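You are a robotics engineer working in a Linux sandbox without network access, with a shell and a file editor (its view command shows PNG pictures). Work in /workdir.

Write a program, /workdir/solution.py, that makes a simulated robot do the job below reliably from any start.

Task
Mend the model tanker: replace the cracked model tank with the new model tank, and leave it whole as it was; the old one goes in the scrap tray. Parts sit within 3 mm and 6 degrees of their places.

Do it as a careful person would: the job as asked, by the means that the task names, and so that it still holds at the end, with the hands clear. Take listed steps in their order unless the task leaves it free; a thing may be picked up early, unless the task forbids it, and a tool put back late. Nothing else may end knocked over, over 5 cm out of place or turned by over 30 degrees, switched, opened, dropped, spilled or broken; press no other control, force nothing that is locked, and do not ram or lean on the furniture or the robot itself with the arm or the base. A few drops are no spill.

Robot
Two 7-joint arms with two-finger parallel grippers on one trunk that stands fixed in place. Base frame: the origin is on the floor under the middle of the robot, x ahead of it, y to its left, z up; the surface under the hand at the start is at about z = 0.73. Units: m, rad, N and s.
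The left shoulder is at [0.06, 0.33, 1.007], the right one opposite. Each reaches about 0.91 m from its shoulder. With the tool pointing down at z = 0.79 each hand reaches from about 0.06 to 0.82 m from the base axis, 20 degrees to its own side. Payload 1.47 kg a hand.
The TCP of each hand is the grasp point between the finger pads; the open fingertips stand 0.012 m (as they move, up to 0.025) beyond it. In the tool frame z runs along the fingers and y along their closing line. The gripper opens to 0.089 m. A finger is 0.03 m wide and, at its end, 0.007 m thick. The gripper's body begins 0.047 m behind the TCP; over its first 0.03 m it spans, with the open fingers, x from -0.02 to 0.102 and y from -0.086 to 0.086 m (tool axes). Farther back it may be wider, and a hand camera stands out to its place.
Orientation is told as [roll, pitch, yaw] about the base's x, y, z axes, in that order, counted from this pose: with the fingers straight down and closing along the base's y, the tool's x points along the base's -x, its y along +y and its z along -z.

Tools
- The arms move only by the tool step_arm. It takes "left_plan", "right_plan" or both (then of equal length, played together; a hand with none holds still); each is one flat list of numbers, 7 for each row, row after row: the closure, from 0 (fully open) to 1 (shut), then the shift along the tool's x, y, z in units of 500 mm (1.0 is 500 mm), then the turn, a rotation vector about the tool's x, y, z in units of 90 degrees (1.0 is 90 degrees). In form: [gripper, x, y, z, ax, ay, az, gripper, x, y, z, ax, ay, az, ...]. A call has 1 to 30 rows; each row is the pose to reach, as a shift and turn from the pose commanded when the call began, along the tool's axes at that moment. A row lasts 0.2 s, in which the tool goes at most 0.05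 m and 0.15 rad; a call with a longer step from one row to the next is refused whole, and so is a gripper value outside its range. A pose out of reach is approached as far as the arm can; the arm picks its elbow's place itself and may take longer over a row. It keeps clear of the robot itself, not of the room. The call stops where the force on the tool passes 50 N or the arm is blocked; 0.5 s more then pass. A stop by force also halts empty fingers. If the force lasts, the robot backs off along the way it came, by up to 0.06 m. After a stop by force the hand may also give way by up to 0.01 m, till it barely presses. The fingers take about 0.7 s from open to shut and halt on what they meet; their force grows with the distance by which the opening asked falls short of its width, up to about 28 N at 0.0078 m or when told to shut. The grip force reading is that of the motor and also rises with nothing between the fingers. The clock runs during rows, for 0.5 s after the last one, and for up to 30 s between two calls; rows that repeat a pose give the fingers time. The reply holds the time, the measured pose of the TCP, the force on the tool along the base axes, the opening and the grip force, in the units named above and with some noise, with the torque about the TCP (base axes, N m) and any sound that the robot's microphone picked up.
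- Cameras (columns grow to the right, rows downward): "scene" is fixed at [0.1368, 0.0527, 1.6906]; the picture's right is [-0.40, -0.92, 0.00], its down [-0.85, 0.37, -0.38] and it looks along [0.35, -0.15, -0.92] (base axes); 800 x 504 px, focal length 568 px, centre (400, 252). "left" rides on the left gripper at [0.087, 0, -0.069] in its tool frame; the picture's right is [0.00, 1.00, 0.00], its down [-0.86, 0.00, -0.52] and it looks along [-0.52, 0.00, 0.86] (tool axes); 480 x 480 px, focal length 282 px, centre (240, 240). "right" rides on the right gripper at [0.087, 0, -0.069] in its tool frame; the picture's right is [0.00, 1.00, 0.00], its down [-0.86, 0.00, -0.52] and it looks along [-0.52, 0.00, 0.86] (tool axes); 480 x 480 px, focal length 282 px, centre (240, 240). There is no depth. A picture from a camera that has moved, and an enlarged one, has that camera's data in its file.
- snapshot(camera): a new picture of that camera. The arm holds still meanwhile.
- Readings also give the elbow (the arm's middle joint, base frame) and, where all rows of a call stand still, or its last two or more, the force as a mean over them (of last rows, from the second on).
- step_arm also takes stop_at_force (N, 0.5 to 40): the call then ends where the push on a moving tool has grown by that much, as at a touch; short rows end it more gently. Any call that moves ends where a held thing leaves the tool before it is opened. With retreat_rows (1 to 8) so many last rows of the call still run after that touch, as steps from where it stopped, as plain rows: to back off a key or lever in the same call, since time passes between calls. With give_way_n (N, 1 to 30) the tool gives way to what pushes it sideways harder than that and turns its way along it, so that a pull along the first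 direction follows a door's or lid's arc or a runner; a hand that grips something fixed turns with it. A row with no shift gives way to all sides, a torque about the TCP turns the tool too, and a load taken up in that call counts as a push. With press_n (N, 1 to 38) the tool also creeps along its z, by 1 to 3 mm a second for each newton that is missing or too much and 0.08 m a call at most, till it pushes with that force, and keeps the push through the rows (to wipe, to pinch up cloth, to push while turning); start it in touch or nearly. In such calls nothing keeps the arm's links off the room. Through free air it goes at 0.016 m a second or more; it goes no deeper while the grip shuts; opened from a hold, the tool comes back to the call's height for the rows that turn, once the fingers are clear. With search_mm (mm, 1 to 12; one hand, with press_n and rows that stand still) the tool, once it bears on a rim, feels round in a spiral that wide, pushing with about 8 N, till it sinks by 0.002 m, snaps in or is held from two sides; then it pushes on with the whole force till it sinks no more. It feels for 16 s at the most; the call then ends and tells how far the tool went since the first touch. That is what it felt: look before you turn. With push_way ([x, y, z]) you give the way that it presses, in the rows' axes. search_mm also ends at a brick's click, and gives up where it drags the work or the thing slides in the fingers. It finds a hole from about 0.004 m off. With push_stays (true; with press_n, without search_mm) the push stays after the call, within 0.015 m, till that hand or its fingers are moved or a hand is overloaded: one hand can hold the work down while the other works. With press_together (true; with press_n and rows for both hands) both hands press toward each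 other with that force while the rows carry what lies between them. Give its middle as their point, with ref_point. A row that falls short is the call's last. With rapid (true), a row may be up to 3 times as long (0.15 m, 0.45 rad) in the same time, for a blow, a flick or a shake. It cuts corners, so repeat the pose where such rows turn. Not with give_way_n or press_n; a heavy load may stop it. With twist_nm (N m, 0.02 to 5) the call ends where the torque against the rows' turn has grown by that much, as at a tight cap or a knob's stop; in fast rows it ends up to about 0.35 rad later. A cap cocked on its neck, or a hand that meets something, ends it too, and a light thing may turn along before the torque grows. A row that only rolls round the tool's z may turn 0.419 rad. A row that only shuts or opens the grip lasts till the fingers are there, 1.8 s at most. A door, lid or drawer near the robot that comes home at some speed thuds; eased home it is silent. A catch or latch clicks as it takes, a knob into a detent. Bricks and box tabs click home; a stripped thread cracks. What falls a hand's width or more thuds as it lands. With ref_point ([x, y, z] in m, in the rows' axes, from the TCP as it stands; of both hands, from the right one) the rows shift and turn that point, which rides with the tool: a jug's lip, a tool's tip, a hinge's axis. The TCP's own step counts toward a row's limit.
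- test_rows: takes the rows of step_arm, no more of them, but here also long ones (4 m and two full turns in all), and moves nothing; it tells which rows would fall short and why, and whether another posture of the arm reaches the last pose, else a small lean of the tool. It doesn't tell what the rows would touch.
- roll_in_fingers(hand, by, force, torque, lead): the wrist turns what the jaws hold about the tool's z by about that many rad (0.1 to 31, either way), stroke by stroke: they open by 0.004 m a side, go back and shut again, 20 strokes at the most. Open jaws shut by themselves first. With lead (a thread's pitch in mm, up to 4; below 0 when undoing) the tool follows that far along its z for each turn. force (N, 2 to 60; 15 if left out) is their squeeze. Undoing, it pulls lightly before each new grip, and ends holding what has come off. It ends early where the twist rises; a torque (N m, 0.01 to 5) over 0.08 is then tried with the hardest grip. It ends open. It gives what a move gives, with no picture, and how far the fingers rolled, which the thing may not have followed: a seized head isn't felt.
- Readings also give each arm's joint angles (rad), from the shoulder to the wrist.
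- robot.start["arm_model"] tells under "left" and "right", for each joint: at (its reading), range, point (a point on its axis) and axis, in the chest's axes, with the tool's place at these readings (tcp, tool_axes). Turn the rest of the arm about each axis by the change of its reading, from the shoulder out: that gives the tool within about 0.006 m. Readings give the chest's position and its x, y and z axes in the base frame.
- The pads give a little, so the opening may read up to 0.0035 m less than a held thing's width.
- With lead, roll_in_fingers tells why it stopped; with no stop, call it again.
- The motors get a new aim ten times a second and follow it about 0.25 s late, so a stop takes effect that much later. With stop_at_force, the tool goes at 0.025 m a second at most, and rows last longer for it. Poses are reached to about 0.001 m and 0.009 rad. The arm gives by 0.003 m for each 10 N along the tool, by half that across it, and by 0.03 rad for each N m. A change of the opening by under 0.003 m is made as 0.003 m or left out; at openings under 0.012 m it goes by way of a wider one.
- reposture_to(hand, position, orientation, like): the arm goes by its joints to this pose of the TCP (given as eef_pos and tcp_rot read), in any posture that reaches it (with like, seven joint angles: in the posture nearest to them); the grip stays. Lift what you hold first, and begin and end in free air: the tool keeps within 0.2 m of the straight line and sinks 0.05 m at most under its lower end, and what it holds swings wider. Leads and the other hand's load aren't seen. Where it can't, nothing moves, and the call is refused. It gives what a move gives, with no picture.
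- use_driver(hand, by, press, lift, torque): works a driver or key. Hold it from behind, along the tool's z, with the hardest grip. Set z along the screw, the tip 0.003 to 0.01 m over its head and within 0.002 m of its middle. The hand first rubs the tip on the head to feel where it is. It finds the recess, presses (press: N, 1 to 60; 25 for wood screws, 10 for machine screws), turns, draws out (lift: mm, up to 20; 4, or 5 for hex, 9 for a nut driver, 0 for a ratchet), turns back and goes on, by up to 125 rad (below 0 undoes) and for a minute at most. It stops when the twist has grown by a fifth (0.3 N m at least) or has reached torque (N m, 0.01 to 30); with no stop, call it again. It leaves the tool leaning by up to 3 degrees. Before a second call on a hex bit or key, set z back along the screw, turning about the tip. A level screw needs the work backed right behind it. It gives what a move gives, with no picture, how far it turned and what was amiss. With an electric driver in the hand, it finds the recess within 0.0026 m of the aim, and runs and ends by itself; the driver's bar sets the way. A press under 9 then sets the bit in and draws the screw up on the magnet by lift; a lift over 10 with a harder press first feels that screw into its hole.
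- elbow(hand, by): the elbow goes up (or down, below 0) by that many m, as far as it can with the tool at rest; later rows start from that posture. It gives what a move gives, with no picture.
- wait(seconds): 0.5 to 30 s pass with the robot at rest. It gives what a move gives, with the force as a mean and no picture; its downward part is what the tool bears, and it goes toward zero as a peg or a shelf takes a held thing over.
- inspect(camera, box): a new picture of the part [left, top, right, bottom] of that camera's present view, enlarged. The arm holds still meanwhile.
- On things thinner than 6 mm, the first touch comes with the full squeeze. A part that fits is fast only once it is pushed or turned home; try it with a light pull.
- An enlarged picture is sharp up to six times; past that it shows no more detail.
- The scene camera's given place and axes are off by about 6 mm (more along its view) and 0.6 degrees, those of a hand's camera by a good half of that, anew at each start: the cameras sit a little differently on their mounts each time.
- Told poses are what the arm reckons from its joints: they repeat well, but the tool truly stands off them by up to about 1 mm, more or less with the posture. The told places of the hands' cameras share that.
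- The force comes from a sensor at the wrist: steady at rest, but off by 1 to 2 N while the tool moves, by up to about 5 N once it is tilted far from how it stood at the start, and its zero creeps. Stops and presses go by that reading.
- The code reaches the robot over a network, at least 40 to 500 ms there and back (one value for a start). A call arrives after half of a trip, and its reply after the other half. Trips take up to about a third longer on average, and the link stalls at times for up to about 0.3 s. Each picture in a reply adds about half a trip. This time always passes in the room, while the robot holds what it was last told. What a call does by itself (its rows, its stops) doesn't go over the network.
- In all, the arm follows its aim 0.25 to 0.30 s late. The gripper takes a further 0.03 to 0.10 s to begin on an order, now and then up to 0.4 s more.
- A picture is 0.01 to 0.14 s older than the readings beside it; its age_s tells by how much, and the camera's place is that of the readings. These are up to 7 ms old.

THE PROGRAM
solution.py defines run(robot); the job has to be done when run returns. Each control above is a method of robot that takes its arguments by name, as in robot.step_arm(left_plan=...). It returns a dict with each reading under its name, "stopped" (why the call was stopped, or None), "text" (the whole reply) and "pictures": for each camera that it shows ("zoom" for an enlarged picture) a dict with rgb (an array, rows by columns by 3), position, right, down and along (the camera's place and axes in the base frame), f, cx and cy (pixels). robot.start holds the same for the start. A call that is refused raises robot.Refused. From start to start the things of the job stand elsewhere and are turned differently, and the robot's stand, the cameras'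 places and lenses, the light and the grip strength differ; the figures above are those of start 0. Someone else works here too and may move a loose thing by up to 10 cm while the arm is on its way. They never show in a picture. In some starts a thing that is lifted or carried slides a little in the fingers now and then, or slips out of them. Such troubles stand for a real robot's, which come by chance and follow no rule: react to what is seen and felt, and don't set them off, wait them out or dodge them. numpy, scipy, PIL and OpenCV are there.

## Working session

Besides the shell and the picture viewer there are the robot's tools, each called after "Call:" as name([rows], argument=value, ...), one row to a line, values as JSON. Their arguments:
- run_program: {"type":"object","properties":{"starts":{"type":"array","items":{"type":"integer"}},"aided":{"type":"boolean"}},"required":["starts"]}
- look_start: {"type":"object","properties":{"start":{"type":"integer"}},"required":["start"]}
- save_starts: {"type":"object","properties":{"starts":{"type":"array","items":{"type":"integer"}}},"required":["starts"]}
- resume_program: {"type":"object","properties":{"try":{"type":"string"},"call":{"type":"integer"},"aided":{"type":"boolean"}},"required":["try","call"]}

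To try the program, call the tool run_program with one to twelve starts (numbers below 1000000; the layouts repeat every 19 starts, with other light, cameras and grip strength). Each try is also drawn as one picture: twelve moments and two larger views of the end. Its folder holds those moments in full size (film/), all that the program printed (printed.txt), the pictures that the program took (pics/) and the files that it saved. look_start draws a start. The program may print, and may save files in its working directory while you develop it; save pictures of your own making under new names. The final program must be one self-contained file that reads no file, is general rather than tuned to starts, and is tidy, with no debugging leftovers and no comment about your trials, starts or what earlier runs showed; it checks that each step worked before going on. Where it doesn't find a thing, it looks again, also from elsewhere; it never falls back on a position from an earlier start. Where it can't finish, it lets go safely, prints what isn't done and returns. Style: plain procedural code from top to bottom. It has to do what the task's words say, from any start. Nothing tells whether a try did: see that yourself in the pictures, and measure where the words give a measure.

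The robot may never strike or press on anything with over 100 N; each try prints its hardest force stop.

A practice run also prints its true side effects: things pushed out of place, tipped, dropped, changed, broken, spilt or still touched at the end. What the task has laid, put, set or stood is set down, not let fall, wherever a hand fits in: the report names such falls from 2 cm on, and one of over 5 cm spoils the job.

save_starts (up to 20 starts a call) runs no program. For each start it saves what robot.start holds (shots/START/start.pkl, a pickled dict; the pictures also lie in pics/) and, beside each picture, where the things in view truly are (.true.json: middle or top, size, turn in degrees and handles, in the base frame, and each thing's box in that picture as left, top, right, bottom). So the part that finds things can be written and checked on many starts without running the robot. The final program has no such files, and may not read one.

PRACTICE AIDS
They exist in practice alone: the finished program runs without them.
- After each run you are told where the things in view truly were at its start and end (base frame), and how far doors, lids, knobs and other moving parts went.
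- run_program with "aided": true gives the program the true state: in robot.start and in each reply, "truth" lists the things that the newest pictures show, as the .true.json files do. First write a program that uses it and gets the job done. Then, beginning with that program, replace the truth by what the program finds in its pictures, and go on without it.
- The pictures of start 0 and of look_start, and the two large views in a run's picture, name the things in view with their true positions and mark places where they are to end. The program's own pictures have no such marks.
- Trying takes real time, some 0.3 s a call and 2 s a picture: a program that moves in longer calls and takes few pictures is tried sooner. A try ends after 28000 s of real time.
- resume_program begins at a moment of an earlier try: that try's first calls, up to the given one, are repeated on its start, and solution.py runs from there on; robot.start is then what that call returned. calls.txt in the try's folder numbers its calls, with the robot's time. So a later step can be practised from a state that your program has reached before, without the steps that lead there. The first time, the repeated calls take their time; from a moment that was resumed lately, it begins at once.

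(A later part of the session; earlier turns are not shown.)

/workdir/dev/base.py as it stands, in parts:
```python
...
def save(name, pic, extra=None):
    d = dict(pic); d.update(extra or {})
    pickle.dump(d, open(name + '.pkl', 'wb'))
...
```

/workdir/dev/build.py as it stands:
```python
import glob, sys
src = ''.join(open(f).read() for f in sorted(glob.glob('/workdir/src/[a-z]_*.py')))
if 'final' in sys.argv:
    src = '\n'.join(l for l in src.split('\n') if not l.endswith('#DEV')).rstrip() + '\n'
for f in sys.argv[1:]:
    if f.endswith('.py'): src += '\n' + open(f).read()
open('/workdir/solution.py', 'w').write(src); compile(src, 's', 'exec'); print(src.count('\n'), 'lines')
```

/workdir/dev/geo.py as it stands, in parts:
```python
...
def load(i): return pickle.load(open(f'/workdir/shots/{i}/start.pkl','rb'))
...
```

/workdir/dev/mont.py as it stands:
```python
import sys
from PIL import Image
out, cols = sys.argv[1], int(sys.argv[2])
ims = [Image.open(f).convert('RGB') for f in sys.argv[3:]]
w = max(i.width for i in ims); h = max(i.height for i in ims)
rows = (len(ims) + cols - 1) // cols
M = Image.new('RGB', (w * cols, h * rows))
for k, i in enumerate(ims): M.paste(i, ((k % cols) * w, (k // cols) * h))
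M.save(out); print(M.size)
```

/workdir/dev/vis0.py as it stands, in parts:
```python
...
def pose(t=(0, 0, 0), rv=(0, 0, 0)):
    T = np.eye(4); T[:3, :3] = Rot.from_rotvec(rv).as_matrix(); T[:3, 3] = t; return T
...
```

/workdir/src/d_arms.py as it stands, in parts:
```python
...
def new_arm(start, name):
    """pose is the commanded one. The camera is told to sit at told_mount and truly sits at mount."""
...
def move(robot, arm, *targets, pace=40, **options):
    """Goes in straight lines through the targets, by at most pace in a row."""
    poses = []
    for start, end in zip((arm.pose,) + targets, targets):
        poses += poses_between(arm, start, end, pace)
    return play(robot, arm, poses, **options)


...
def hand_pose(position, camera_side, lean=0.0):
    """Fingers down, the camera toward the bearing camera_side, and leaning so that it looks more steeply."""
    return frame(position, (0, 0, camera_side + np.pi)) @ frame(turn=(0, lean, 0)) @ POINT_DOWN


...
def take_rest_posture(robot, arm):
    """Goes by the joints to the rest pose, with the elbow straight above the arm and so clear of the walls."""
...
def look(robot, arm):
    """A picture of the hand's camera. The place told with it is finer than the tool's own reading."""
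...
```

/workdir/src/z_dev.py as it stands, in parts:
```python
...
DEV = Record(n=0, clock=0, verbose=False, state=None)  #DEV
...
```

Call:
run_program(starts=[0,1,2,3,4,5,6,7,8,9,10,11], aided=true)

```text
start 0: the program ran to its end; ended at 13 s after 10 calls; force stops 0; side effects: none; picture: runs/009_start0/film.png
truly, at the start (base frame, m): model tanker chassis middle [0.42, 0.02, 0.79], turned -87.0 degrees; new model tank middle [0.499, 0.227, 0.765], turned -35.0 degrees; tanker ladder middle [0.421, 0.002, 0.842], turned -87.0 degrees; model tank strap middle [0.419, 0.038, 0.814], turned -87.0 degrees; model tank strap middle [0.423, -0.034, 0.814], turned -87.0 degrees; cracked model tank middle [0.421, 0.002, 0.81], turned -87.0 degrees; scrap tin top [0.486, -0.278, 0.743], turned -91.0 degrees; scrap tray middle [0.486, -0.278, 0.751], turned -91.0 degrees; tanker project board middle [0.501, -0.019, 0.739], turned -91.0 degrees
truly, at the end (base frame, m): model tanker chassis middle [0.42, 0.02, 0.79], turned -87.0 degrees; new model tank middle [0.499, 0.227, 0.765], turned -35.0 degrees; tanker ladder middle [0.421, 0.002, 0.842], turned -87.0 degrees; model tank strap middle [0.419, 0.038, 0.814], turned -87.0 degrees; model tank strap middle [0.423, -0.034, 0.814], turned -87.0 degrees; cracked model tank middle [0.421, 0.002, 0.81], turned -87.0 degrees; scrap tin top [0.486, -0.278, 0.743], turned -91.0 degrees; scrap tray middle [0.486, -0.278, 0.751], turned -91.0 degrees; tanker project board middle [0.501, -0.019, 0.739], turned -91.0 degrees; tanker leaflet middle [0.85, -0.056, 0.863], turned -91.0 degrees
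[ 439.4  145.4 1024. ] [1.22, -0.251, -0.691, 2.075, -0.169, 1.265, -2.546]
   2.7     left [ 330.   360.5 1056.8] off [-0.43 -0.28  0.2 ] F [0.2, 0.1, 0.1] open 88.8  
[-0.093, -0.723, -0.012, 2.396, -0.01, 1.463, -0.899]
[ 437.6 -151.2 1045.2] [1.47, -0.354, -0.88, 2.028, -0.278, 1.353, -2.459]
   5.3     right [ 329.6 -359.5 1056.8] off [ 0.01 -0.71  0.2 ] F [0.1, -0.1, 0.4] open 88.8  
[-0.093, -0.723, -0.01, 2.396, -0.007, 1.464, -0.899]
   8.4     left [ 560.   239.6 1079.7] off [0.19 0.   0.46] F [-0.4, -0.6, 0.6] open 88.8  
[0.168, 0.077, -0.241, 1.71, 0.565, 1.424, -1.747]
  11.3     right [ 560.3 -239.6 1080.6] off [ 0.65  0.3  -0.31] F [-0.4, -0.3, -0.3] open 88.8  
[0.166, 0.082, -0.239, 1.702, 0.564, 1.433, -1.745]
  11.3 calibrate left [-0.75 -0.38  2.71 -0.26 -0.01  0.07] 0.97
  11.3 calibrate right [-3.97 -2.12  8.18  0.12 -0.13 -0.33] 0.98

start 1: the program ran to its end; ended at 12 s after 10 calls; force stops 0; side effects: none; picture: runs/009_start1/film.png
truly, at the start (base frame, m): model tanker chassis middle [0.66, -0.056, 0.79], turned -91.0 degrees; new model tank middle [0.652, 0.235, 0.765], turned -124.0 degrees; tanker ladder middle [0.66, -0.074, 0.842], turned -91.0 degrees; model tank strap middle [0.66, -0.038, 0.814], turned -91.0 degrees; model tank strap middle [0.659, -0.11, 0.814], turned -91.0 degrees; cracked model tank middle [0.66, -0.074, 0.81], turned -91.0 degrees; scrap tin top [0.562, -0.328, 0.743], turned -91.0 degrees; scrap tray middle [0.562, -0.328, 0.751], turned -91.0 degrees; tanker project board middle [0.575, -0.068, 0.739], turned -91.0 degrees
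truly, at the end (base frame, m): model tanker chassis middle [0.66, -0.056, 0.79], turned -91.0 degrees; new model tank middle [0.652, 0.235, 0.765], turned -124.0 degrees; tanker ladder middle [0.66, -0.074, 0.842], turned -91.0 degrees; model tank strap middle [0.66, -0.038, 0.814], turned -91.0 degrees; model tank strap middle [0.659, -0.11, 0.814], turned -91.0 degrees; cracked model tank middle [0.66, -0.074, 0.81], turned -91.0 degrees; scrap tin top [0.562, -0.328, 0.743], turned -91.0 degrees; scrap tray middle [0.562, -0.328, 0.751], turned -91.0 degrees; tanker project board middle [0.575, -0.068, 0.739], turned -91.0 degrees
[ 444.   129.7 1010.1] [0.833, -0.154, -0.33, 2.075, -0.052, 1.213, -2.616]
   2.7     left [ 330.   359.8 1056.9] off [0.07 0.07 0.1 ] F [0.2, -0.1, 0.0] open 88.8  
[-0.089, -0.714, -0.016, 2.389, -0.007, 1.47, -0.899]
[ 423.8 -264.4 1072.1] [1.525, -0.789, -0.909, 2.059, -0.59, 1.627, -2.386]
   5.4     right [ 330.2 -359.8 1056.7] off [ 0.35 -0.07  0.3 ] F [0.0, 0.0, 0.4] open 88.8  
[-0.098, -0.717, -0.009, 2.393, -0.005, 1.464, -0.899]
   8.2     left [ 560.4  239.4 1080.1] off [ 0.57 -0.4   0.22] F [0.3, -0.5, 0.2] open 88.8  
[0.169, 0.08, -0.244, 1.707, 0.565, 1.428, -1.751]
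  11.1     right [ 559.9 -240.4 1081.1] off [ 0.22 -0.1  -1.15] F [-0.1, -0.4, 0.3] open 88.8  
[0.164, 0.077, -0.237, 1.707, 0.562, 1.428, -1.744]
  11.1 calibrate left [-3.58 -2.6   4.69  0.19 -0.32  0.03] 0.99
  11.1 calibrate right [ 0.3   0.18  2.45  0.02 -0.02 -0.45] 0.97

start 2: the program ran to its end; ended at 17 s after 10 calls; force stops 0; side effects: none; picture: runs/009_start2/film.png
truly, at the start (base frame, m): model tanker chassis middle [0.593, 0.032, 0.79], turned -91.0 degrees; new model tank middle [0.586, 0.315, 0.765], turned 75.0 degrees; tanker ladder middle [0.593, 0.014, 0.842], turned -91.0 degrees; model tank strap middle [0.594, 0.05, 0.814], turned -91.0 degrees; model tank strap middle [0.592, -0.022, 0.814], turned -91.0 degrees; cracked model tank middle [0.593, 0.014, 0.81], turned -91.0 degrees; scrap tin top [0.505, -0.23, 0.743], turned -91.0 degrees; scrap tray middle [0.505, -0.23, 0.751], turned -91.0 degrees; tanker project board middle [0.519, 0.03, 0.739], turned -91.0 degrees
truly, at the end (base frame, m): model tanker chassis middle [0.593, 0.032, 0.79], turned -91.0 degrees; new model tank middle [0.586, 0.315, 0.765], turned 75.0 degrees; tanker ladder middle [0.593, 0.014, 0.842], turned -91.0 degrees; model tank strap middle [0.594, 0.05, 0.814], turned -91.0 degrees; model tank strap middle [0.592, -0.022, 0.814], turned -91.0 degrees; cracked model tank middle [0.593, 0.014, 0.81], turned -91.0 degrees; scrap tin top [0.505, -0.23, 0.743], turned -91.0 degrees; scrap tray middle [0.505, -0.23, 0.751], turned -91.0 degrees; tanker project board middle [0.519, 0.03, 0.739], turned -91.0 degrees; tanker leaflet middle [0.821, 0.048, 0.863], turned -86.0 degrees
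[ 469.7  253.9 1024.8] [1.503, -0.546, -1.077, 2.07, -0.483, 1.374, -2.541]
   2.8     left [ 329.6  359.8 1056.7] off [-0.14  0.43  0.2 ] F [-0.2, -0.3, 0.2] open 88.8  
[-0.093, -0.719, -0.01, 2.395, -0.009, 1.466, -0.899]
[ 420.4 -192.7 1057.2] [1.025, -0.382, -0.548, 2.1, -0.199, 1.377, -2.595]
   5.9     right [ 329.8 -360.6 1057.1] off [-0.57  0.27 -0.2 ] F [-0.1, -0.1, 0.0] open 88.8  
[-0.091, -0.717, -0.017, 2.393, -0.007, 1.466, -0.901]
   9.3     left [ 560.   240.  1079.3] off [-0.36  0.    0.6 ] F [0.8, 0.0, 0.1] open 88.8  
[0.164, 0.077, -0.237, 1.71, 0.565, 1.424, -1.745]
  12.5     right [ 560.2 -240.5 1081. ] off [ 0.09  0.2  -1.11] F [0.1, -0.3, 0.3] open 88.8  
[0.169, 0.077, -0.243, 1.707, 0.562, 1.426, -1.745]
  12.5 calibrate left [ 0.82 -2.48  2.34  0.07  0.07 -0.26] 0.98
  12.5 calibrate right [ 1.27 -3.11 -3.39  0.35 -0.16 -0.11] 0.98

start 3: the program ran to its end; ended at 13 s after 10 calls; force stops 0; side effects: none; picture: runs/009_start3/film.png
truly, at the start (base frame, m): model tanker chassis middle [0.458, 0.048, 0.79], turned -100.0 degrees; new model tank middle [0.6, 0.156, 0.765], turned 47.0 degrees; tanker ladder middle [0.455, 0.031, 0.842], turned -100.0 degrees; model tank strap middle [0.461, 0.066, 0.814], turned -100.0 degrees; model tank strap middle [0.449, -0.005, 0.814], turned -100.0 degrees; cracked model tank middle [0.455, 0.031, 0.81], turned -100.0 degrees; scrap tin top [0.588, -0.032, 0.743], turned 97.0 degrees; tanker project board middle [0.51, 0.068, 0.739], turned -97.0 degrees; scrap tray middle [0.588, -0.032, 0.751], turned 97.0 degrees
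truly, at the end (base frame, m): model tanker chassis middle [0.458, 0.048, 0.79], turned -100.0 degrees; new model tank middle [0.6, 0.156, 0.765], turned 47.0 degrees; tanker ladder middle [0.455, 0.031, 0.842], turned -100.0 degrees; model tank strap middle [0.461, 0.066, 0.814], turned -100.0 degrees; model tank strap middle [0.449, -0.005, 0.814], turned -100.0 degrees; cracked model tank middle [0.455, 0.031, 0.81], turned -100.0 degrees; scrap tin top [0.588, -0.032, 0.743], turned 97.0 degrees; tanker project board middle [0.51, 0.068, 0.739], turned -97.0 degrees; tanker leaflet middle [0.842, 0.145, 0.863], turned -87.0 degrees; scrap tray middle [0.588, -0.032, 0.751], turned 97.0 degrees
[ 418.   198.7 1061.9] [0.668, -0.346, -0.265, 2.101, -0.091, 1.374, -2.705]
   2.9     left [ 329.8  360.3 1057. ] off [-0.43 -0.14 -0.1 ] F [0.2, 0.2, 0.0] open 88.7  
[-0.077, -0.719, -0.021, 2.393, -0.017, 1.466, -0.892]
[ 365.8 -139.7 1106.4] [0.621, -0.389, -0.049, 2.025, -0.019, 1.508, -2.566]
   4.5     right [ 371.5 -190.5 1098.1] off [150.58 -88.39 -41.2 ] F [-0.2, 0.0, 0.1] open 88.7  stopped (right hand): the arm was blocked
[0.499, -0.457, -0.059, 2.101, -0.026, 1.497, -2.215]
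   7.5     left [ 559.9  239.6 1080.3] off [ 0.5   0.1  -0.05] F [-0.1, 0.7, 0.0] open 88.7  
[0.183, 0.079, -0.255, 1.707, 0.562, 1.426, -1.749]
  11.0     right [ 560.5 -239.7 1080.7] off [ 0.62  0.5  -0.45] F [0.3, 0.0, -0.4] open 88.7  
[0.255, 0.084, -0.332, 1.7, 0.569, 1.435, -1.752]
  11.0 calibrate left [-1.96 -2.35  2.62  0.09 -0.07 -0.38] 0.97
  11.0 calibrate right [ 1.38  2.56  2.49 -0.    0.06  0.07] 0.96

start 4: the program ran to its end; ended at 15 s after 10 calls; force stops 0; side effects: none; picture: runs/009_start4/film.png
truly, at the start (base frame, m): model tanker chassis middle [0.463, -0.028, 0.79], turned -96.0 degrees; new model tank middle [0.489, 0.172, 0.765], turned -20.0 degrees; tanker ladder middle [0.461, -0.046, 0.842], turned -96.0 degrees; model tank strap middle [0.465, -0.011, 0.814], turned -96.0 degrees; model tank strap middle [0.457, -0.082, 0.814], turned -96.0 degrees; cracked model tank middle [0.461, -0.046, 0.81], turned -96.0 degrees; scrap tin top [0.485, -0.316, 0.743], turned -93.0 degrees; scrap tray middle [0.485, -0.316, 0.751], turned -93.0 degrees; tanker project board middle [0.508, -0.057, 0.739], turned -93.0 degrees
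truly, at the end (base frame, m): model tanker chassis middle [0.463, -0.028, 0.79], turned -96.0 degrees; new model tank middle [0.489, 0.172, 0.765], turned -20.0 degrees; tanker ladder middle [0.461, -0.046, 0.842], turned -96.0 degrees; model tank strap middle [0.465, -0.011, 0.814], turned -96.0 degrees; model tank strap middle [0.457, -0.082, 0.814], turned -96.0 degrees; cracked model tank middle [0.461, -0.046, 0.81], turned -96.0 degrees; scrap tin top [0.485, -0.316, 0.743], turned -93.0 degrees; scrap tray middle [0.485, -0.316, 0.751], turned -93.0 degrees; tanker project board middle [0.508, -0.057, 0.739], turned -93.0 degrees; tanker leaflet middle [0.835, -0.045, 0.863], turned -98.0 degrees
[ 379.6   95.7 1080.2] [0.878, -0.286, -0.208, 2.004, -0.059, 1.417, -2.454]
   2.7     left [ 329.8  360.1 1056.9] off [-0.21 -0.07 -0.1 ] F [0.0, 0.2, 0.0] open 88.9  
[-0.094, -0.714, -0.012, 2.389, -0.007, 1.47, -0.902]
[ 389.3 -250.4 1055.5] [1.293, -0.733, -0.745, 2.211, -0.475, 1.522, -2.423]
   5.5     right [ 330.  -359.9 1056.7] off [ 0.21 -0.07  0.1 ] F [-0.2, 0.0, 0.7] open 88.9  
[-0.093, -0.714, -0.012, 2.391, -0.007, 1.468, -0.897]
   8.6     left [ 560.4  239.7 1080.9] off [ 0.72 -0.4  -0.62] F [-0.1, -1.3, 1.5] open 88.9  
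[0.166, 0.079, -0.237, 1.703, 0.56, 1.429, -1.744]
  11.7     right [ 560.7 -239.8 1080.4] off [ 0.38  0.7  -0.24] F [0.5, 0.1, 0.5] open 88.9  
[0.169, 0.082, -0.243, 1.703, 0.565, 1.429, -1.747]
  11.7 calibrate left [ 1.67  2.31  6.1  -0.52 -0.1   0.13] 0.95
  11.7 calibrate right [ 0.41 -0.09  3.04  0.2  -0.04 -0.23] 0.98

start 5: the program ran to its end; ended at 13 s after 10 calls; force stops 0; side effects: none; picture: runs/009_start5/film.png
truly, at the start (base frame, m): model tanker chassis middle [0.477, 0.152, 0.79], turned -92.0 degrees; new model tank middle [0.58, -0.039, 0.765], turned 164.0 degrees; tanker ladder middle [0.476, 0.134, 0.842], turned -92.0 degrees; model tank strap middle [0.477, 0.17, 0.814], turned -92.0 degrees; model tank strap middle [0.475, 0.098, 0.814], turned -92.0 degrees; cracked model tank middle [0.476, 0.134, 0.81], turned -92.0 degrees; scrap tin top [0.535, -0.249, 0.743], turned -92.0 degrees; tanker project board middle [0.555, 0.011, 0.739], turned -92.0 degrees; scrap tray middle [0.535, -0.249, 0.751], turned -92.0 degrees
truly, at the end (base frame, m): model tanker chassis middle [0.477, 0.152, 0.79], turned -92.0 degrees; new model tank middle [0.58, -0.039, 0.765], turned 164.0 degrees; tanker ladder middle [0.476, 0.134, 0.842], turned -92.0 degrees; model tank strap middle [0.477, 0.17, 0.814], turned -92.0 degrees; model tank strap middle [0.475, 0.098, 0.814], turned -92.0 degrees; cracked model tank middle [0.476, 0.134, 0.81], turned -92.0 degrees; scrap tin top [0.535, -0.249, 0.743], turned -92.0 degrees; scrap tray middle [0.535, -0.249, 0.751], turned -92.0 degrees; tanker project board middle [0.555, 0.011, 0.739], turned -92.0 degrees; tanker leaflet middle [0.892, 0.109, 0.863], turned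 -75.0 degrees
[ 384.7  256.7 1098.3] [1.452, -0.824, -0.757, 2.084, -0.534, 1.7, -2.337]
   2.6     left [ 330.3  359.7 1056.8] off [0.5  0.06 0.2 ] F [-0.3, 0.0, 0.2] open 88.9  
[-0.093, -0.717, -0.012, 2.393, -0.007, 1.464, -0.897]
[ 527.8  -92.8 1011.2] [0.056, 0.176, 0.452, 1.719, -0.08, 1.265, -2.616]
   5.4     right [ 329.5 -360.4 1056.8] off [-0.71 -0.01  0.2 ] F [-0.1, -0.2, 0.0] open 88.9  
[-0.096, -0.719, -0.014, 2.395, -0.005, 1.464, -0.908]
   8.4     left [ 560.   239.9 1080.2] off [ 0.19  0.   -0.12] F [-0.8, -1.0, -0.3] open 88.9  
[0.168, 0.079, -0.241, 1.709, 0.565, 1.426, -1.747]
  11.3     right [ 560.2 -240.2 1080.7] off [ 0.19  0.2  -0.7 ] F [0.0, -0.2, 0.4] open 88.9  
[0.161, 0.084, -0.236, 1.698, 0.564, 1.436, -1.749]
  11.3 calibrate left [-0.63 -3.12 -1.11  0.09 -0.15 -0.02] 0.97
  11.3 calibrate right [-0.4  -0.13 -6.79  0.27 -0.09 -0.16] 0.99

start 6: the program ran to its end; ended at 13 s after 10 calls; force stops 0; side effects: none; picture: runs/009_start6/film.png
truly, at the start (base frame, m): model tanker chassis middle [0.694, 0.0, 0.79], turned -108.0 degrees; new model tank middle [0.722, 0.216, 0.766], turned -19.0 degrees; tanker ladder middle [0.688, -0.017, 0.842], turned -108.0 degrees; model tank strap middle [0.7, 0.017, 0.814], turned -108.0 degrees; model tank strap middle [0.677, -0.052, 0.814], turned -108.0 degrees; cracked model tank middle [0.688, -0.017, 0.81], turned -108.0 degrees; scrap tin top [0.638, -0.253, 0.743], turned -89.0 degrees; scrap tray middle [0.638, -0.253, 0.751], turned -89.0 degrees; tanker project board middle [0.644, 0.007, 0.739], turned -89.0 degrees
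truly, at the end (base frame, m): model tanker chassis middle [0.694, 0.0, 0.79], turned -108.0 degrees; new model tank middle [0.722, 0.216, 0.766], turned -19.0 degrees; tanker ladder middle [0.688, -0.017, 0.842], turned -108.0 degrees; model tank strap middle [0.7, 0.017, 0.814], turned -108.0 degrees; model tank strap middle [0.677, -0.052, 0.814], turned -108.0 degrees; cracked model tank middle [0.688, -0.017, 0.81], turned -108.0 degrees; scrap tin top [0.638, -0.253, 0.743], turned -89.0 degrees; scrap tray middle [0.638, -0.253, 0.751], turned -89.0 degrees; tanker project board middle [0.644, 0.007, 0.739], turned -89.0 degrees
[ 429.4  172.6 1076.4] [1.019, -0.309, -0.522, 1.997, -0.154, 1.415, -2.599]
   2.8     left [ 329.9  359.9 1056.9] off [ 0.07  0.21 -0.1 ] F [0.1, -0.2, 0.1] open 88.8  
[-0.089, -0.721, -0.014, 2.395, -0.01, 1.464, -0.897]
[ 463.9 -162.  1018.1] [1.731, -0.412, -1.155, 2.026, -0.387, 1.307, -2.428]
   5.7     right [ 330.1 -360.6 1056.9] off [-0.43  0.56 -0.1 ] F [0.1, -0.2, 0.1] open 88.8  
[-0.096, -0.717, -0.009, 2.393, -0.01, 1.466, -0.897]
   8.6     left [ 560.5  240.  1080.5] off [ 0.26 -0.5  -0.43] F [-1.1, 0.2, 0.3] open 88.8  
[0.171, 0.08, -0.244, 1.705, 0.564, 1.428, -1.745]
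  11.4     right [ 560.4 -239.6 1080.5] off [ 0.6   0.4  -0.22] F [0.3, -0.2, 0.1] open 88.8  
[0.166, 0.08, -0.241, 1.703, 0.565, 1.429, -1.751]
  11.4 calibrate left [-0.18 -0.82 -2.81 -0.08  0.33  0.11] 0.99
  11.4 calibrate right [-1.59 -3.46 -3.52  0.01 -0.35  0.05] 0.97

start 7: the program ran to its end; ended at 16 s after 10 calls; force stops 0; side effects: none; picture: runs/009_start7/film.png
truly, at the start (base frame, m): model tanker chassis middle [0.671, -0.053, 0.79], turned -91.0 degrees; new model tank middle [0.698, 0.194, 0.765], turned -16.0 degrees; tanker ladder middle [0.67, -0.071, 0.842], turned -91.0 degrees; model tank strap middle [0.671, -0.035, 0.814], turned -91.0 degrees; model tank strap middle [0.669, -0.107, 0.814], turned -91.0 degrees; cracked model tank middle [0.67, -0.071, 0.81], turned -91.0 degrees; scrap tin top [0.641, -0.348, 0.743], turned -88.0 degrees; scrap tray middle [0.641, -0.348, 0.751], turned -88.0 degrees
truly, at the end (base frame, m): model tanker chassis middle [0.671, -0.053, 0.79], turned -91.0 degrees; new model tank middle [0.698, 0.194, 0.765], turned -16.0 degrees; tanker ladder middle [0.67, -0.071, 0.842], turned -91.0 degrees; model tank strap middle [0.671, -0.035, 0.814], turned -91.0 degrees; model tank strap middle [0.669, -0.107, 0.814], turned -91.0 degrees; cracked model tank middle [0.67, -0.071, 0.81], turned -91.0 degrees; scrap tin top [0.641, -0.348, 0.743], turned -88.0 degrees; scrap tray middle [0.641, -0.348, 0.751], turned -88.0 degrees; tanker project board middle [0.64, -0.087, 0.739], turned -88.0 degrees
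[ 370.   127.7 1116.6] [1.052, -0.382, -0.368, 1.96, -0.134, 1.541, -2.429]
   2.7     left [ 329.7  360.2 1056.9] off [-0.28  0.15  0.1 ] F [-0.1, -0.1, 0.1] open 88.7  
[-0.091, -0.721, -0.014, 2.395, -0.01, 1.466, -0.902]
[ 389.4 -249.5 1088.5] [1.319, -0.717, -0.724, 2.112, -0.452, 1.606, -2.428]
   5.5     right [ 329.8 -359.6 1057.3] off [ 0.08 -0.35 -0.3 ] F [-0.4, 0.1, 0.2] open 88.7  
[-0.091, -0.717, -0.01, 2.391, -0.01, 1.47, -0.897]
   9.3     left [ 559.9  240.5 1080.2] off [-0.33  0.1  -0.43] F [0.0, -0.5, 0.2] open 88.7  
[0.166, 0.079, -0.241, 1.707, 0.565, 1.429, -1.749]
  12.6     right [ 560.6 -239.8 1079.5] off [-0.09  0.6   0.53] F [0.4, 0.8, -1.9] open 88.7  
[0.169, 0.08, -0.243, 1.707, 0.565, 1.428, -1.751]
  12.6 calibrate left [-2.38 -2.77 -0.45 -0.25 -0.04 -0.32] 0.97
  12.6 calibrate right [ 0.42 -0.96  5.66  0.06 -0.28 -0.11] 0.99

start 8: the program ran to its end; ended at 15 s after 10 calls; force stops 0; side effects: none; picture: runs/009_start8/film.png
truly, at the start (base frame, m): model tanker chassis middle [0.526, -0.15, 0.79], turned -102.0 degrees; new model tank middle [0.578, 0.125, 0.765], turned -148.0 degrees; tanker ladder middle [0.522, -0.168, 0.842], turned -102.0 degrees; model tank strap middle [0.53, -0.133, 0.814], turned -102.0 degrees; model tank strap middle [0.514, -0.203, 0.814], turned -102.0 degrees; cracked model tank middle [0.522, -0.168, 0.81], turned -102.0 degrees; scrap tin top [0.563, -0.403, 0.743], turned -87.0 degrees; scrap tray middle [0.563, -0.403, 0.751], turned -87.0 degrees; tanker project board middle [0.559, -0.142, 0.739], turned -87.0 degrees
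truly, at the end (base frame, m): model tanker chassis middle [0.526, -0.15, 0.79], turned -102.0 degrees; new model tank middle [0.578, 0.125, 0.765], turned -148.0 degrees; tanker ladder middle [0.522, -0.168, 0.842], turned -102.0 degrees; model tank strap middle [0.53, -0.133, 0.814], turned -102.0 degrees; model tank strap middle [0.514, -0.203, 0.814], turned -102.0 degrees; cracked model tank middle [0.522, -0.168, 0.81], turned -102.0 degrees; scrap tin top [0.563, -0.403, 0.743], turned -87.0 degrees; tanker project board middle [0.559, -0.142, 0.739], turned -87.0 degrees; scrap tray middle [0.563, -0.403, 0.751], turned -87.0 degrees; tanker leaflet middle [0.878, -0.141, 0.863], turned -82.0 degrees
[ 452.8   94.  1007.5] [0.496, -0.061, 0.045, 1.993, 0.002, 1.21, -2.602]
   2.7     left [ 329.8  359.8 1056.7] off [-0.07  0.35  0.2 ] F [0.0, -0.2, -0.1] open 88.8  
[-0.112, -0.717, 0.002, 2.393, -0.002, 1.466, -0.909]
[ 432.4 -385.4 1026.7] [-1.234, -0.59, 0.86, 2.192, 0.445, 1.381, 2.587]
   7.5     right [ 330.  -359.6 1057.2] off [ 0.22 -0.35 -0.3 ] F [-0.1, 0.0, 0.1] open 88.8  
[-0.084, -0.719, -0.016, 2.393, -0.012, 1.466, -0.895]
  10.3     left [ 559.7  239.9 1080.3] off [ 0.24  0.3  -0.21] F [0.1, -0.5, 0.1] open 88.8  
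[0.147, 0.077, -0.218, 1.709, 0.562, 1.426, -1.745]
  13.2     right [ 560.1 -239.5 1080.1] off [0.48 0.1  0.17] F [0.0, 0.5, -1.0] open 88.8  
[0.176, 0.08, -0.248, 1.703, 0.559, 1.428, -1.744]
  13.2 calibrate left [ 0.32 -3.14  5.23  0.06  0.06  0.36] 0.97
  13.2 calibrate right [-1.88 -0.06  3.86 -0.01  0.16 -0.05] 0.97

start 9: the program ran to its end; ended at 13 s after 10 calls; force stops 0; side effects: none; picture: runs/009_start9/film.png
truly, at the start (base frame, m): model tanker chassis middle [0.506, -0.042, 0.79], turned -99.0 degrees; new model tank middle [0.498, 0.213, 0.765], turned -118.0 degrees; tanker ladder middle [0.503, -0.06, 0.842], turned -99.0 degrees; model tank strap middle [0.509, -0.024, 0.814], turned -99.0 degrees; model tank strap middle [0.497, -0.095, 0.814], turned -99.0 degrees; cracked model tank middle [0.503, -0.06, 0.81], turned -99.0 degrees; scrap tin top [0.534, -0.292, 0.743], turned -86.0 degrees; scrap tray middle [0.534, -0.292, 0.751], turned -86.0 degrees; tanker project board middle [0.524, -0.032, 0.739], turned -86.0 degrees
truly, at the end (base frame, m): model tanker chassis middle [0.506, -0.042, 0.79], turned -99.0 degrees; new model tank middle [0.498, 0.213, 0.765], turned -118.0 degrees; tanker ladder middle [0.503, -0.06, 0.842], turned -99.0 degrees; model tank strap middle [0.509, -0.024, 0.814], turned -99.0 degrees; model tank strap middle [0.497, -0.095, 0.814], turned -99.0 degrees; cracked model tank middle [0.503, -0.06, 0.81], turned -99.0 degrees; scrap tin top [0.534, -0.292, 0.743], turned -86.0 degrees; scrap tray middle [0.534, -0.292, 0.751], turned -86.0 degrees; tanker project board middle [0.524, -0.032, 0.739], turned -86.0 degrees; tanker leaflet middle [0.837, -0.043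, 0.863], turned -90.0 degrees
[ 430.6  170.7 1044.9] [0.691, -0.265, -0.25, 2.082, -0.068, 1.318, -2.674]
   2.8     left [ 330.   360.2 1056.8] off [-0.07 -0.21  0.2 ] F [0.1, -0.3, 0.3] open 88.7  
[-0.079, -0.714, -0.021, 2.391, -0.016, 1.47, -0.892]
[ 407.6 -220.2 1086.4] [1.37, -0.609, -0.768, 2.058, -0.407, 1.546, -2.429]
   5.4     right [ 330.4 -360.1 1056.9] off [0.28 0.43 0.1 ] F [0.0, 0.0, 0.0] open 88.7  
[-0.093, -0.714, -0.014, 2.391, -0.007, 1.468, -0.904]
   8.3     left [ 560.1  240.2 1080. ] off [-0.17 -0.1  -0.1 ] F [-0.3, 0.2, 0.2] open 88.7  
[0.182, 0.082, -0.257, 1.702, 0.564, 1.433, -1.747]
  11.3     right [ 560.1 -240.  1079.8] off [-0.1   0.1   0.17] F [-0.2, -0.3, 0.2] open 88.7  
[0.168, 0.08, -0.239, 1.705, 0.56, 1.429, -1.745]
  11.3 calibrate left [ 0.46 -2.02  2.32  0.21  0.14 -0.06] 0.99
  11.3 calibrate right [-2.27 -0.25 -0.19 -0.48 -0.07  0.2 ] 0.97

start 10: the program ran to its end; ended at 12 s after 10 calls; force stops 0; side effects: none; picture: runs/009_start10/film.png
truly, at the start (base frame, m): model tanker chassis middle [0.527, 0.009, 0.79], turned -89.0 degrees; new model tank middle [0.458, 0.228, 0.765], turned -53.0 degrees; tanker ladder middle [0.527, -0.009, 0.842], turned -89.0 degrees; model tank strap middle [0.527, 0.027, 0.814], turned -89.0 degrees; model tank strap middle [0.528, -0.045, 0.814], turned -89.0 degrees; cracked model tank middle [0.527, -0.009, 0.81], turned -89.0 degrees; scrap tin top [0.452, -0.233, 0.743], turned -91.0 degrees; tanker project board middle [0.467, 0.027, 0.739], turned -91.0 degrees; scrap tray middle [0.452, -0.233, 0.751], turned -91.0 degrees; tanker leaflet middle [0.787, 0.117, 0.863], turned -87.0 degrees
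truly, at the end (base frame, m): model tanker chassis middle [0.527, 0.009, 0.79], turned -89.0 degrees; new model tank middle [0.458, 0.228, 0.765], turned -53.0 degrees; tanker ladder middle [0.527, -0.009, 0.842], turned -89.0 degrees; model tank strap middle [0.527, 0.027, 0.814], turned -89.0 degrees; model tank strap middle [0.528, -0.045, 0.814], turned -89.0 degrees; cracked model tank middle [0.527, -0.009, 0.81], turned -89.0 degrees; scrap tin top [0.452, -0.233, 0.743], turned -91.0 degrees; scrap tray middle [0.452, -0.233, 0.751], turned -91.0 degrees; tanker leaflet middle [0.787, 0.117, 0.863], turned -87.0 degrees; tanker project board middle [0.467, 0.027, 0.739], turned -91.0 degrees
[ 428.2  175.2 1031. ] [0.686, -0.276, -0.255, 2.133, -0.072, 1.279, -2.679]
   2.8     left [ 330.3  360.  1057.2] off [ 0.07 -0.21 -0.3 ] F [0.4, -0.1, -0.4] open 88.8  
[-0.084, -0.721, -0.021, 2.395, -0.01, 1.464, -0.895]
[ 360.4 -153.1 1098. ] [1.0, -0.468, -0.353, 2.079, -0.157, 1.506, -2.449]
   5.3     right [ 330.2 -360.4 1056.5] off [-0.15  0.28  0.4 ] F [0.2, -0.2, 0.3] open 88.8  
[-0.089, -0.717, -0.016, 2.395, -0.009, 1.464, -0.901]
   8.1     left [ 560.2  239.9 1080.1] off [ 0.14 -0.2  -0.03] F [-0.1, 0.3, 0.0] open 88.8  
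[0.176, 0.08, -0.251, 1.705, 0.565, 1.431, -1.751]
  10.9     right [ 560.1 -240.5 1080.3] off [-0.27  0.1  -0.51] F [-0.1, 0.6, -0.2] open 88.8  
[0.169, 0.075, -0.243, 1.71, 0.562, 1.424, -1.751]
  10.9 calibrate left [-0.07 -1.85  2.48  0.22  0.05  0.13] 0.99
  10.9 calibrate right [ 1.51  0.14  9.   -0.37 -0.05  0.12] 0.99

start 11: the program ran to its end; ended at 15 s after 10 calls; force stops 0; side effects: none; picture: runs/009_start11/film.png
truly, at the start (base frame, m): model tanker chassis middle [0.61, 0.026, 0.79], turned -100.0 degrees; new model tank middle [0.534, 0.32, 0.765], turned -115.0 degrees; tanker ladder middle [0.607, 0.008, 0.842], turned -100.0 degrees; model tank strap middle [0.613, 0.043, 0.814], turned -100.0 degrees; model tank strap middle [0.6, -0.028, 0.814], turned -100.0 degrees; cracked model tank middle [0.607, 0.008, 0.81], turned -100.0 degrees; scrap tin top [0.563, -0.246, 0.743], turned -88.0 degrees; tanker project board middle [0.563, 0.014, 0.739], turned -88.0 degrees; scrap tray middle [0.563, -0.246, 0.751], turned -88.0 degrees
truly, at the end (base frame, m): model tanker chassis middle [0.61, 0.026, 0.79], turned -100.0 degrees; new model tank middle [0.534, 0.32, 0.765], turned -115.0 degrees; tanker ladder middle [0.607, 0.008, 0.842], turned -100.0 degrees; model tank strap middle [0.613, 0.043, 0.814], turned -100.0 degrees; model tank strap middle [0.6, -0.028, 0.814], turned -100.0 degrees; cracked model tank middle [0.607, 0.008, 0.81], turned -100.0 degrees; scrap tin top [0.563, -0.246, 0.743], turned -88.0 degrees; scrap tray middle [0.563, -0.246, 0.751], turned -88.0 degrees; tanker project board middle [0.563, 0.014, 0.739], turned -88.0 degrees
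[ 430.   170.9 1012.9] [0.67, -0.257, -0.237, 2.168, -0.063, 1.225, -2.679]
   2.9     left [ 329.9  360.1 1057.4] off [-0.21  0.22 -0.4 ] F [0.0, 0.0, 0.0] open 88.8  
[-0.086, -0.716, -0.017, 2.389, -0.012, 1.47, -0.894]
[ 437.1 -151.9 1053.6] [1.508, -0.375, -0.899, 2.007, -0.297, 1.382, -2.442]
   5.6     right [ 424.3 -212.1 1060.6] off [171.59 -35.47  -3.6 ] F [0.2, -0.2, 0.0] open 88.8  stopped (right hand): the arm was blocked
[1.082, -0.431, -0.654, 2.098, -0.201, 1.388, -2.131]
   8.7     left [ 560.4  239.8 1080. ] off [ 0.17 -0.4   0.1 ] F [-0.1, 0.2, 1.0] open 88.8  
[0.173, 0.084, -0.244, 1.7, 0.559, 1.431, -1.742]
  12.2     right [ 560.1 -240.5 1080.5] off [-0.17  0.1  -0.69] F [0.3, 0.2, 0.3] open 88.8  
[0.855, 0.14, -0.993, 1.693, 0.653, 1.482, -1.803]
  12.2 calibrate left [ 0.95 -3.8   4.55 -0.18 -0.17 -0.12] 0.98
  12.2 calibrate right [-0.96 -2.63 -2.71  0.04 -0.03  0.11] 0.98
```

```bash
cd /workdir; ls runs/009_start3 runs/009_start3/film; cat runs/009_start3/calls.txt | cut -c1-300; python - <<'E'
import glob
from PIL import Image
fs = sorted(glob.glob('runs/009_start3/film/*'))[:6:1][2:6] + sorted(glob.glob('runs/009_start11/film/*'))[2:6]
M = Image.new('RGB', (2000, 640))
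for k, f in enumerate(fs): M.paste(Image.open(f).resize((500, 315)), (k % 4 * 500, k // 4 * 320))
M.save('v/a.png')
E
python - <<'E'
import pickle
for k in range(12):
    s=pickle.load(open(f'/workdir/shots/{k}/start.pkl','rb')); print(k, s['pictures']['scene']['position'], s['right_elbow'])
E
```

```text
runs/009_start3:
calls.txt
film
film.png
mounts.pkl
pics
printed.txt
solution.py
view000.pkl
view001.pkl
view002.pkl
view003.pkl
view004.pkl
view005.pkl

runs/009_start3/film:
00_0s.png
01_0s.png
02_8s.png
03_8s.png
04_8s.png
05_8s.png
06_13s.png
07_13s.png
08_13s.png
09_13s.png
10_13s.png
11_13s.png
1 2.9 s reposture_to
2 4.5 s reposture_to
3 7.5 s step_arm
4 11.0 s step_arm
5 11.2 s snapshot
6 11.5 s inspect
7 11.8 s inspect
8 12.3 s snapshot
9 12.6 s inspect
10 12.9 s inspect
0 [0.1368 0.0527 1.6906] [0.0929, -0.404, 1.2931]
1 [ 0.3839 -0.0328  1.7635] [0.0929, -0.517, 1.2361]
2 [ 0.2693 -0.1979  1.7158] [0.0479, -0.4019, 1.2962]
3 [ 0.2554 -0.0247  1.713 ] [0.0111, -0.3691, 1.298]
4 [ 0.2328 -0.2215  1.719 ] [0.0488, -0.5009, 1.2511]
5 [ 0.2066 -0.0353  1.6953] [0.1559, -0.302, 1.287]
6 [0.4253 0.1347 1.692 ] [0.123, -0.419, 1.284]
7 [0.3442 0.3574 1.5741] [0.053, -0.4973, 1.2539]
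8 [ 0.3408 -0.1992  1.7457] [0.053, -0.19, 1.269]
9 [ 0.0748 -0.2043  2.0345] [0.069, -0.471, 1.2691]
10 [0.243  0.0464 1.7449] [0.028, -0.414, 1.2908]
11 [ 0.3924 -0.2658  1.7266] [0.0961, -0.409, 1.2921]
```

View /workdir/runs/009_start3/film.png

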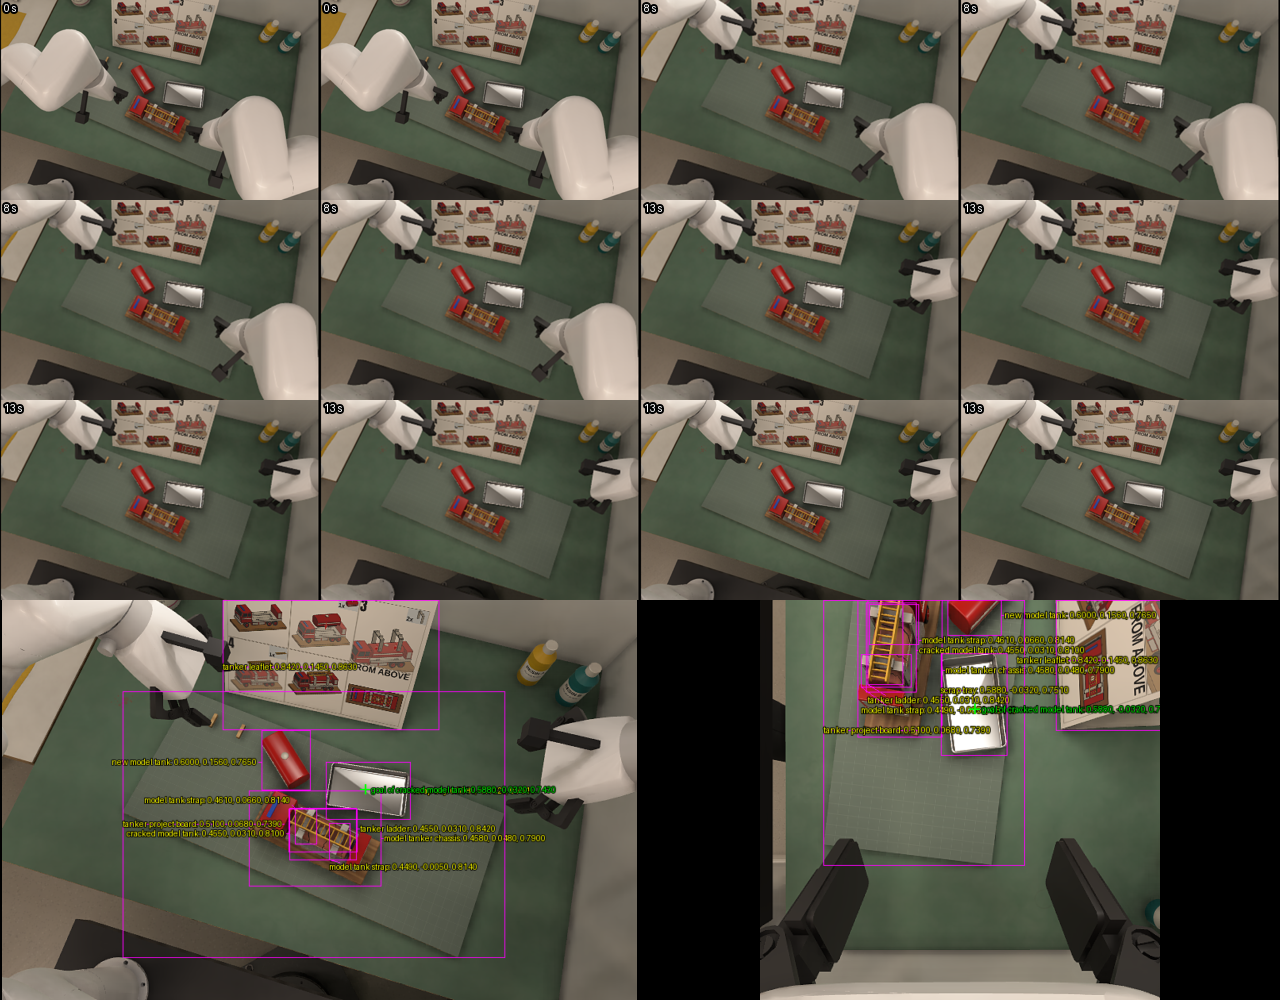

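```bash
cd /workdir; grep -i -B3 -A3 "block" runs/002_start0/printed.txt | cut -c1-400 | head -30; cat > dev/x1.py <<'E'
def run(robot):
    arms = [new_arm(robot.start, n) for n in ('left', 'right')]
    out = open('log.txt', 'w')
    take_rest_posture(robot, arms[0])
    a = arms[1]
    p0 = a.pose.copy(); q0 = robot.start['right_joint angles']
    for k in range(4):
        take_rest_posture(robot, a); print(DEV.reply['text'], file=out)
        if not DEV.reply['stopped']: break
E
python dev/build.py dev/x1.py
```

```text
[{'name': 'model tanker chassis', 'centre': [0.42, 0.02, 0.79], 'size': [0.26, 0.1, 0.103], 'yaw': -87.0, 'tilt': 0, 'foot_top_z': [0.739, 0.842]}, {'name': 'new model tank', 'centre': [0.499, 0.227, 0.765], 'size': [0.12, 0.054, 0.053], 'yaw': -35.0, 'tilt': 0, 'foot_top_z': [0.739, 0.792]}, {'name': 'tanker ladder', 'centre': [0.421, 0.002, 0.842], 'size': [0.132, 0.028, 0.01], 'yaw': -87.0, 'ti
2.58 times; it has an f, cx and cy of its own dict_keys(['stopped', 'text', '2.58 times; it has an f, cx and cy of its own', 'truth', 'pictures']) {'zoom': {'position': array([0.1368, 0.0527, 1.6906]), 'right': array([-0.396 , -0.9183,  0.    ]), 'down': array([-0.849 ,  0.3662, -0.3809]), 'along': array([ 0.3497, -0.1508, -0.9246]), 'f': 1466.1, 'cx': 722.6, 'cy': 650.3, 'age_s': 0.046}} [(504, 8
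right to [ 0.35 -0.35  1.08] err mm [ 44.8 102.2 -17.9] rot [-0.003 -0.009  0.009] F [0.1, -0.1, 0.0] open 0.0888 gf 0.0 stopped stopped in row 5 (right hand): the arm was blocked (forearm on something outside); the commanded pose is now the measured one t 3.3
left to [0.4598 0.002  1.0061] err mm [-0.1 -0.9  0.6] rot [ 0.003 -0.002 -0.   ] F [0.2, 0.6, 0.2] open 0.0888 gf 0.2 stopped None t 5.0
left to [0.4598 0.002  0.9561] err mm [-0.1 -0.8  0.6] rot [ 0.002 -0.001  0.003] F [-0.4, 0.2, 0.9] open 0.0888 gf 0.1 stopped None t 6.1
clock: 6.1
458 lines
```

Call:
run_program(starts=[3,11], aided=true)

```text
start 3: the program ran to its end; ended at 6 s after 2 calls; force stops 0; side effects: none; picture: runs/010_start3/film.png
truly, at the start (base frame, m): model tanker chassis middle [0.458, 0.048, 0.79], turned -100.0 degrees; new model tank middle [0.6, 0.156, 0.765], turned 47.0 degrees; tanker ladder middle [0.455, 0.031, 0.842], turned -100.0 degrees; model tank strap middle [0.461, 0.066, 0.814], turned -100.0 degrees; model tank strap middle [0.449, -0.005, 0.814], turned -100.0 degrees; cracked model tank middle [0.455, 0.031, 0.81], turned -100.0 degrees; scrap tin top [0.588, -0.032, 0.743], turned 97.0 degrees; tanker project board middle [0.51, 0.068, 0.739], turned -97.0 degrees; scrap tray middle [0.588, -0.032, 0.751], turned 97.0 degrees
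truly, at the end (base frame, m): model tanker chassis middle [0.458, 0.048, 0.79], turned -100.0 degrees; new model tank middle [0.6, 0.156, 0.765], turned 47.0 degrees; tanker ladder middle [0.455, 0.031, 0.842], turned -100.0 degrees; model tank strap middle [0.461, 0.066, 0.814], turned -100.0 degrees; model tank strap middle [0.449, -0.005, 0.814], turned -100.0 degrees; cracked model tank middle [0.455, 0.031, 0.81], turned -100.0 degrees; scrap tin top [0.588, -0.032, 0.743], turned 97.0 degrees

start 11: the program ran to its end; ended at 8 s after 3 calls; force stops 0; side effects: none; picture: runs/010_start11/film.png
truly, at the start (base frame, m): model tanker chassis middle [0.61, 0.026, 0.79], turned -100.0 degrees; new model tank middle [0.534, 0.32, 0.765], turned -115.0 degrees; tanker ladder middle [0.607, 0.008, 0.842], turned -100.0 degrees; model tank strap middle [0.613, 0.043, 0.814], turned -100.0 degrees; model tank strap middle [0.6, -0.028, 0.814], turned -100.0 degrees; cracked model tank middle [0.607, 0.008, 0.81], turned -100.0 degrees; scrap tin top [0.563, -0.246, 0.743], turned -88.0 degrees; tanker project board middle [0.563, 0.014, 0.739], turned -88.0 degrees; scrap tray middle [0.563, -0.246, 0.751], turned -88.0 degrees
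truly, at the end (base frame, m): model tanker chassis middle [0.61, 0.026, 0.79], turned -100.0 degrees; new model tank middle [0.534, 0.32, 0.765], turned -115.0 degrees; tanker ladder middle [0.607, 0.008, 0.842], turned -100.0 degrees; model tank strap middle [0.613, 0.043, 0.814], turned -100.0 degrees; model tank strap middle [0.6, -0.028, 0.814], turned -100.0 degrees; cracked model tank middle [0.607, 0.008, 0.81], turned -100.0 degrees; scrap tin top [0.563, -0.246, 0.743], turned -88.0 degrees; scrap tray middle [0.563, -0.246, 0.751], turned -88.0 degrees
   5.6     right [ 424.4 -212.2 1060.7] off [171.58 -35.33  -3.7 ] F [0.2, -0.2, 0.0] open 88.8  stopped (right hand): the arm was blocked
```

```bash
cd /workdir; grep -i "stopped\|elbow\|right_joint" runs/010_start11/log.txt | head; cat > dev/x1.py <<'E'
def run(robot):
    arms = [new_arm(robot.start, n) for n in ('left', 'right')]
    a = arms[0]
    take_rest_posture(robot, a)
    for k, (p, side, lean) in enumerate([((420, 200, 1250), -np.pi / 2, 1.9), ((500, 150, 1250), -2.2, 1.9)]):
        try: move(robot, a, hand_pose(p, side, lean))
        except RuntimeError as e: print(e)
        look(robot, a)
E
python dev/build.py dev/x1.py
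```

```text
left_elbow: [-0.093, 0.3181, 1.2621]
right_joint angles: [1.086, -0.433, -0.656, 2.098, -0.202, 1.388, -2.129]
right_elbow: [0.0489, -0.42, 1.29]
stopped (right hand): the arm was blocked; the commanded pose is now the measured one
left_elbow: [-0.093, 0.3181, 1.2621]
right_joint angles: [-0.091, -0.719, -0.012, 2.393, -0.009, 1.466, -0.899]
right_elbow: [-0.093, -0.317, 1.262]
457 lines
```

Call:
run_program(starts=[11])

```text
start 11: the program ran to its end; ended at 11 s after 5 calls; force stops 0; side effects: none; picture: runs/011_start11/film.png
truly, at the start (base frame, m): model tanker chassis middle [0.61, 0.026, 0.79], turned -100.0 degrees; new model tank middle [0.534, 0.32, 0.765], turned -115.0 degrees; tanker ladder middle [0.607, 0.008, 0.842], turned -100.0 degrees; model tank strap middle [0.613, 0.043, 0.814], turned -100.0 degrees; model tank strap middle [0.6, -0.028, 0.814], turned -100.0 degrees; cracked model tank middle [0.607, 0.008, 0.81], turned -100.0 degrees; scrap tin top [0.563, -0.246, 0.743], turned -88.0 degrees; tanker project board middle [0.563, 0.014, 0.739], turned -88.0 degrees; scrap tray middle [0.563, -0.246, 0.751], turned -88.0 degrees
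truly, at the end (base frame, m): model tanker chassis middle [0.61, 0.026, 0.79], turned -100.0 degrees; new model tank middle [0.534, 0.32, 0.765], turned -115.0 degrees; tanker ladder middle [0.607, 0.008, 0.842], turned -100.0 degrees; model tank strap middle [0.613, 0.043, 0.814], turned -100.0 degrees; model tank strap middle [0.6, -0.028, 0.814], turned -100.0 degrees; cracked model tank middle [0.607, 0.008, 0.81], turned -100.0 degrees; scrap tin top [0.563, -0.246, 0.743], turned -88.0 degrees; scrap tray middle [0.563, -0.246, 0.751], turned -88.0 degrees; tanker project board middle [0.563, 0.014, 0.739], turned -88.0 degrees
```

```bash
cd /workdir; ls runs/011_start11/pics; python dev/mont.py v/a.png 2 runs/011_start11/pics/00[1-9]*left.png
```

```text
000_left.json
000_left.png
000_right.json
000_right.png
000_scene.json
000_scene.png
004_left.json
004_left.png
006_left.json
006_left.png
(960, 480)
```

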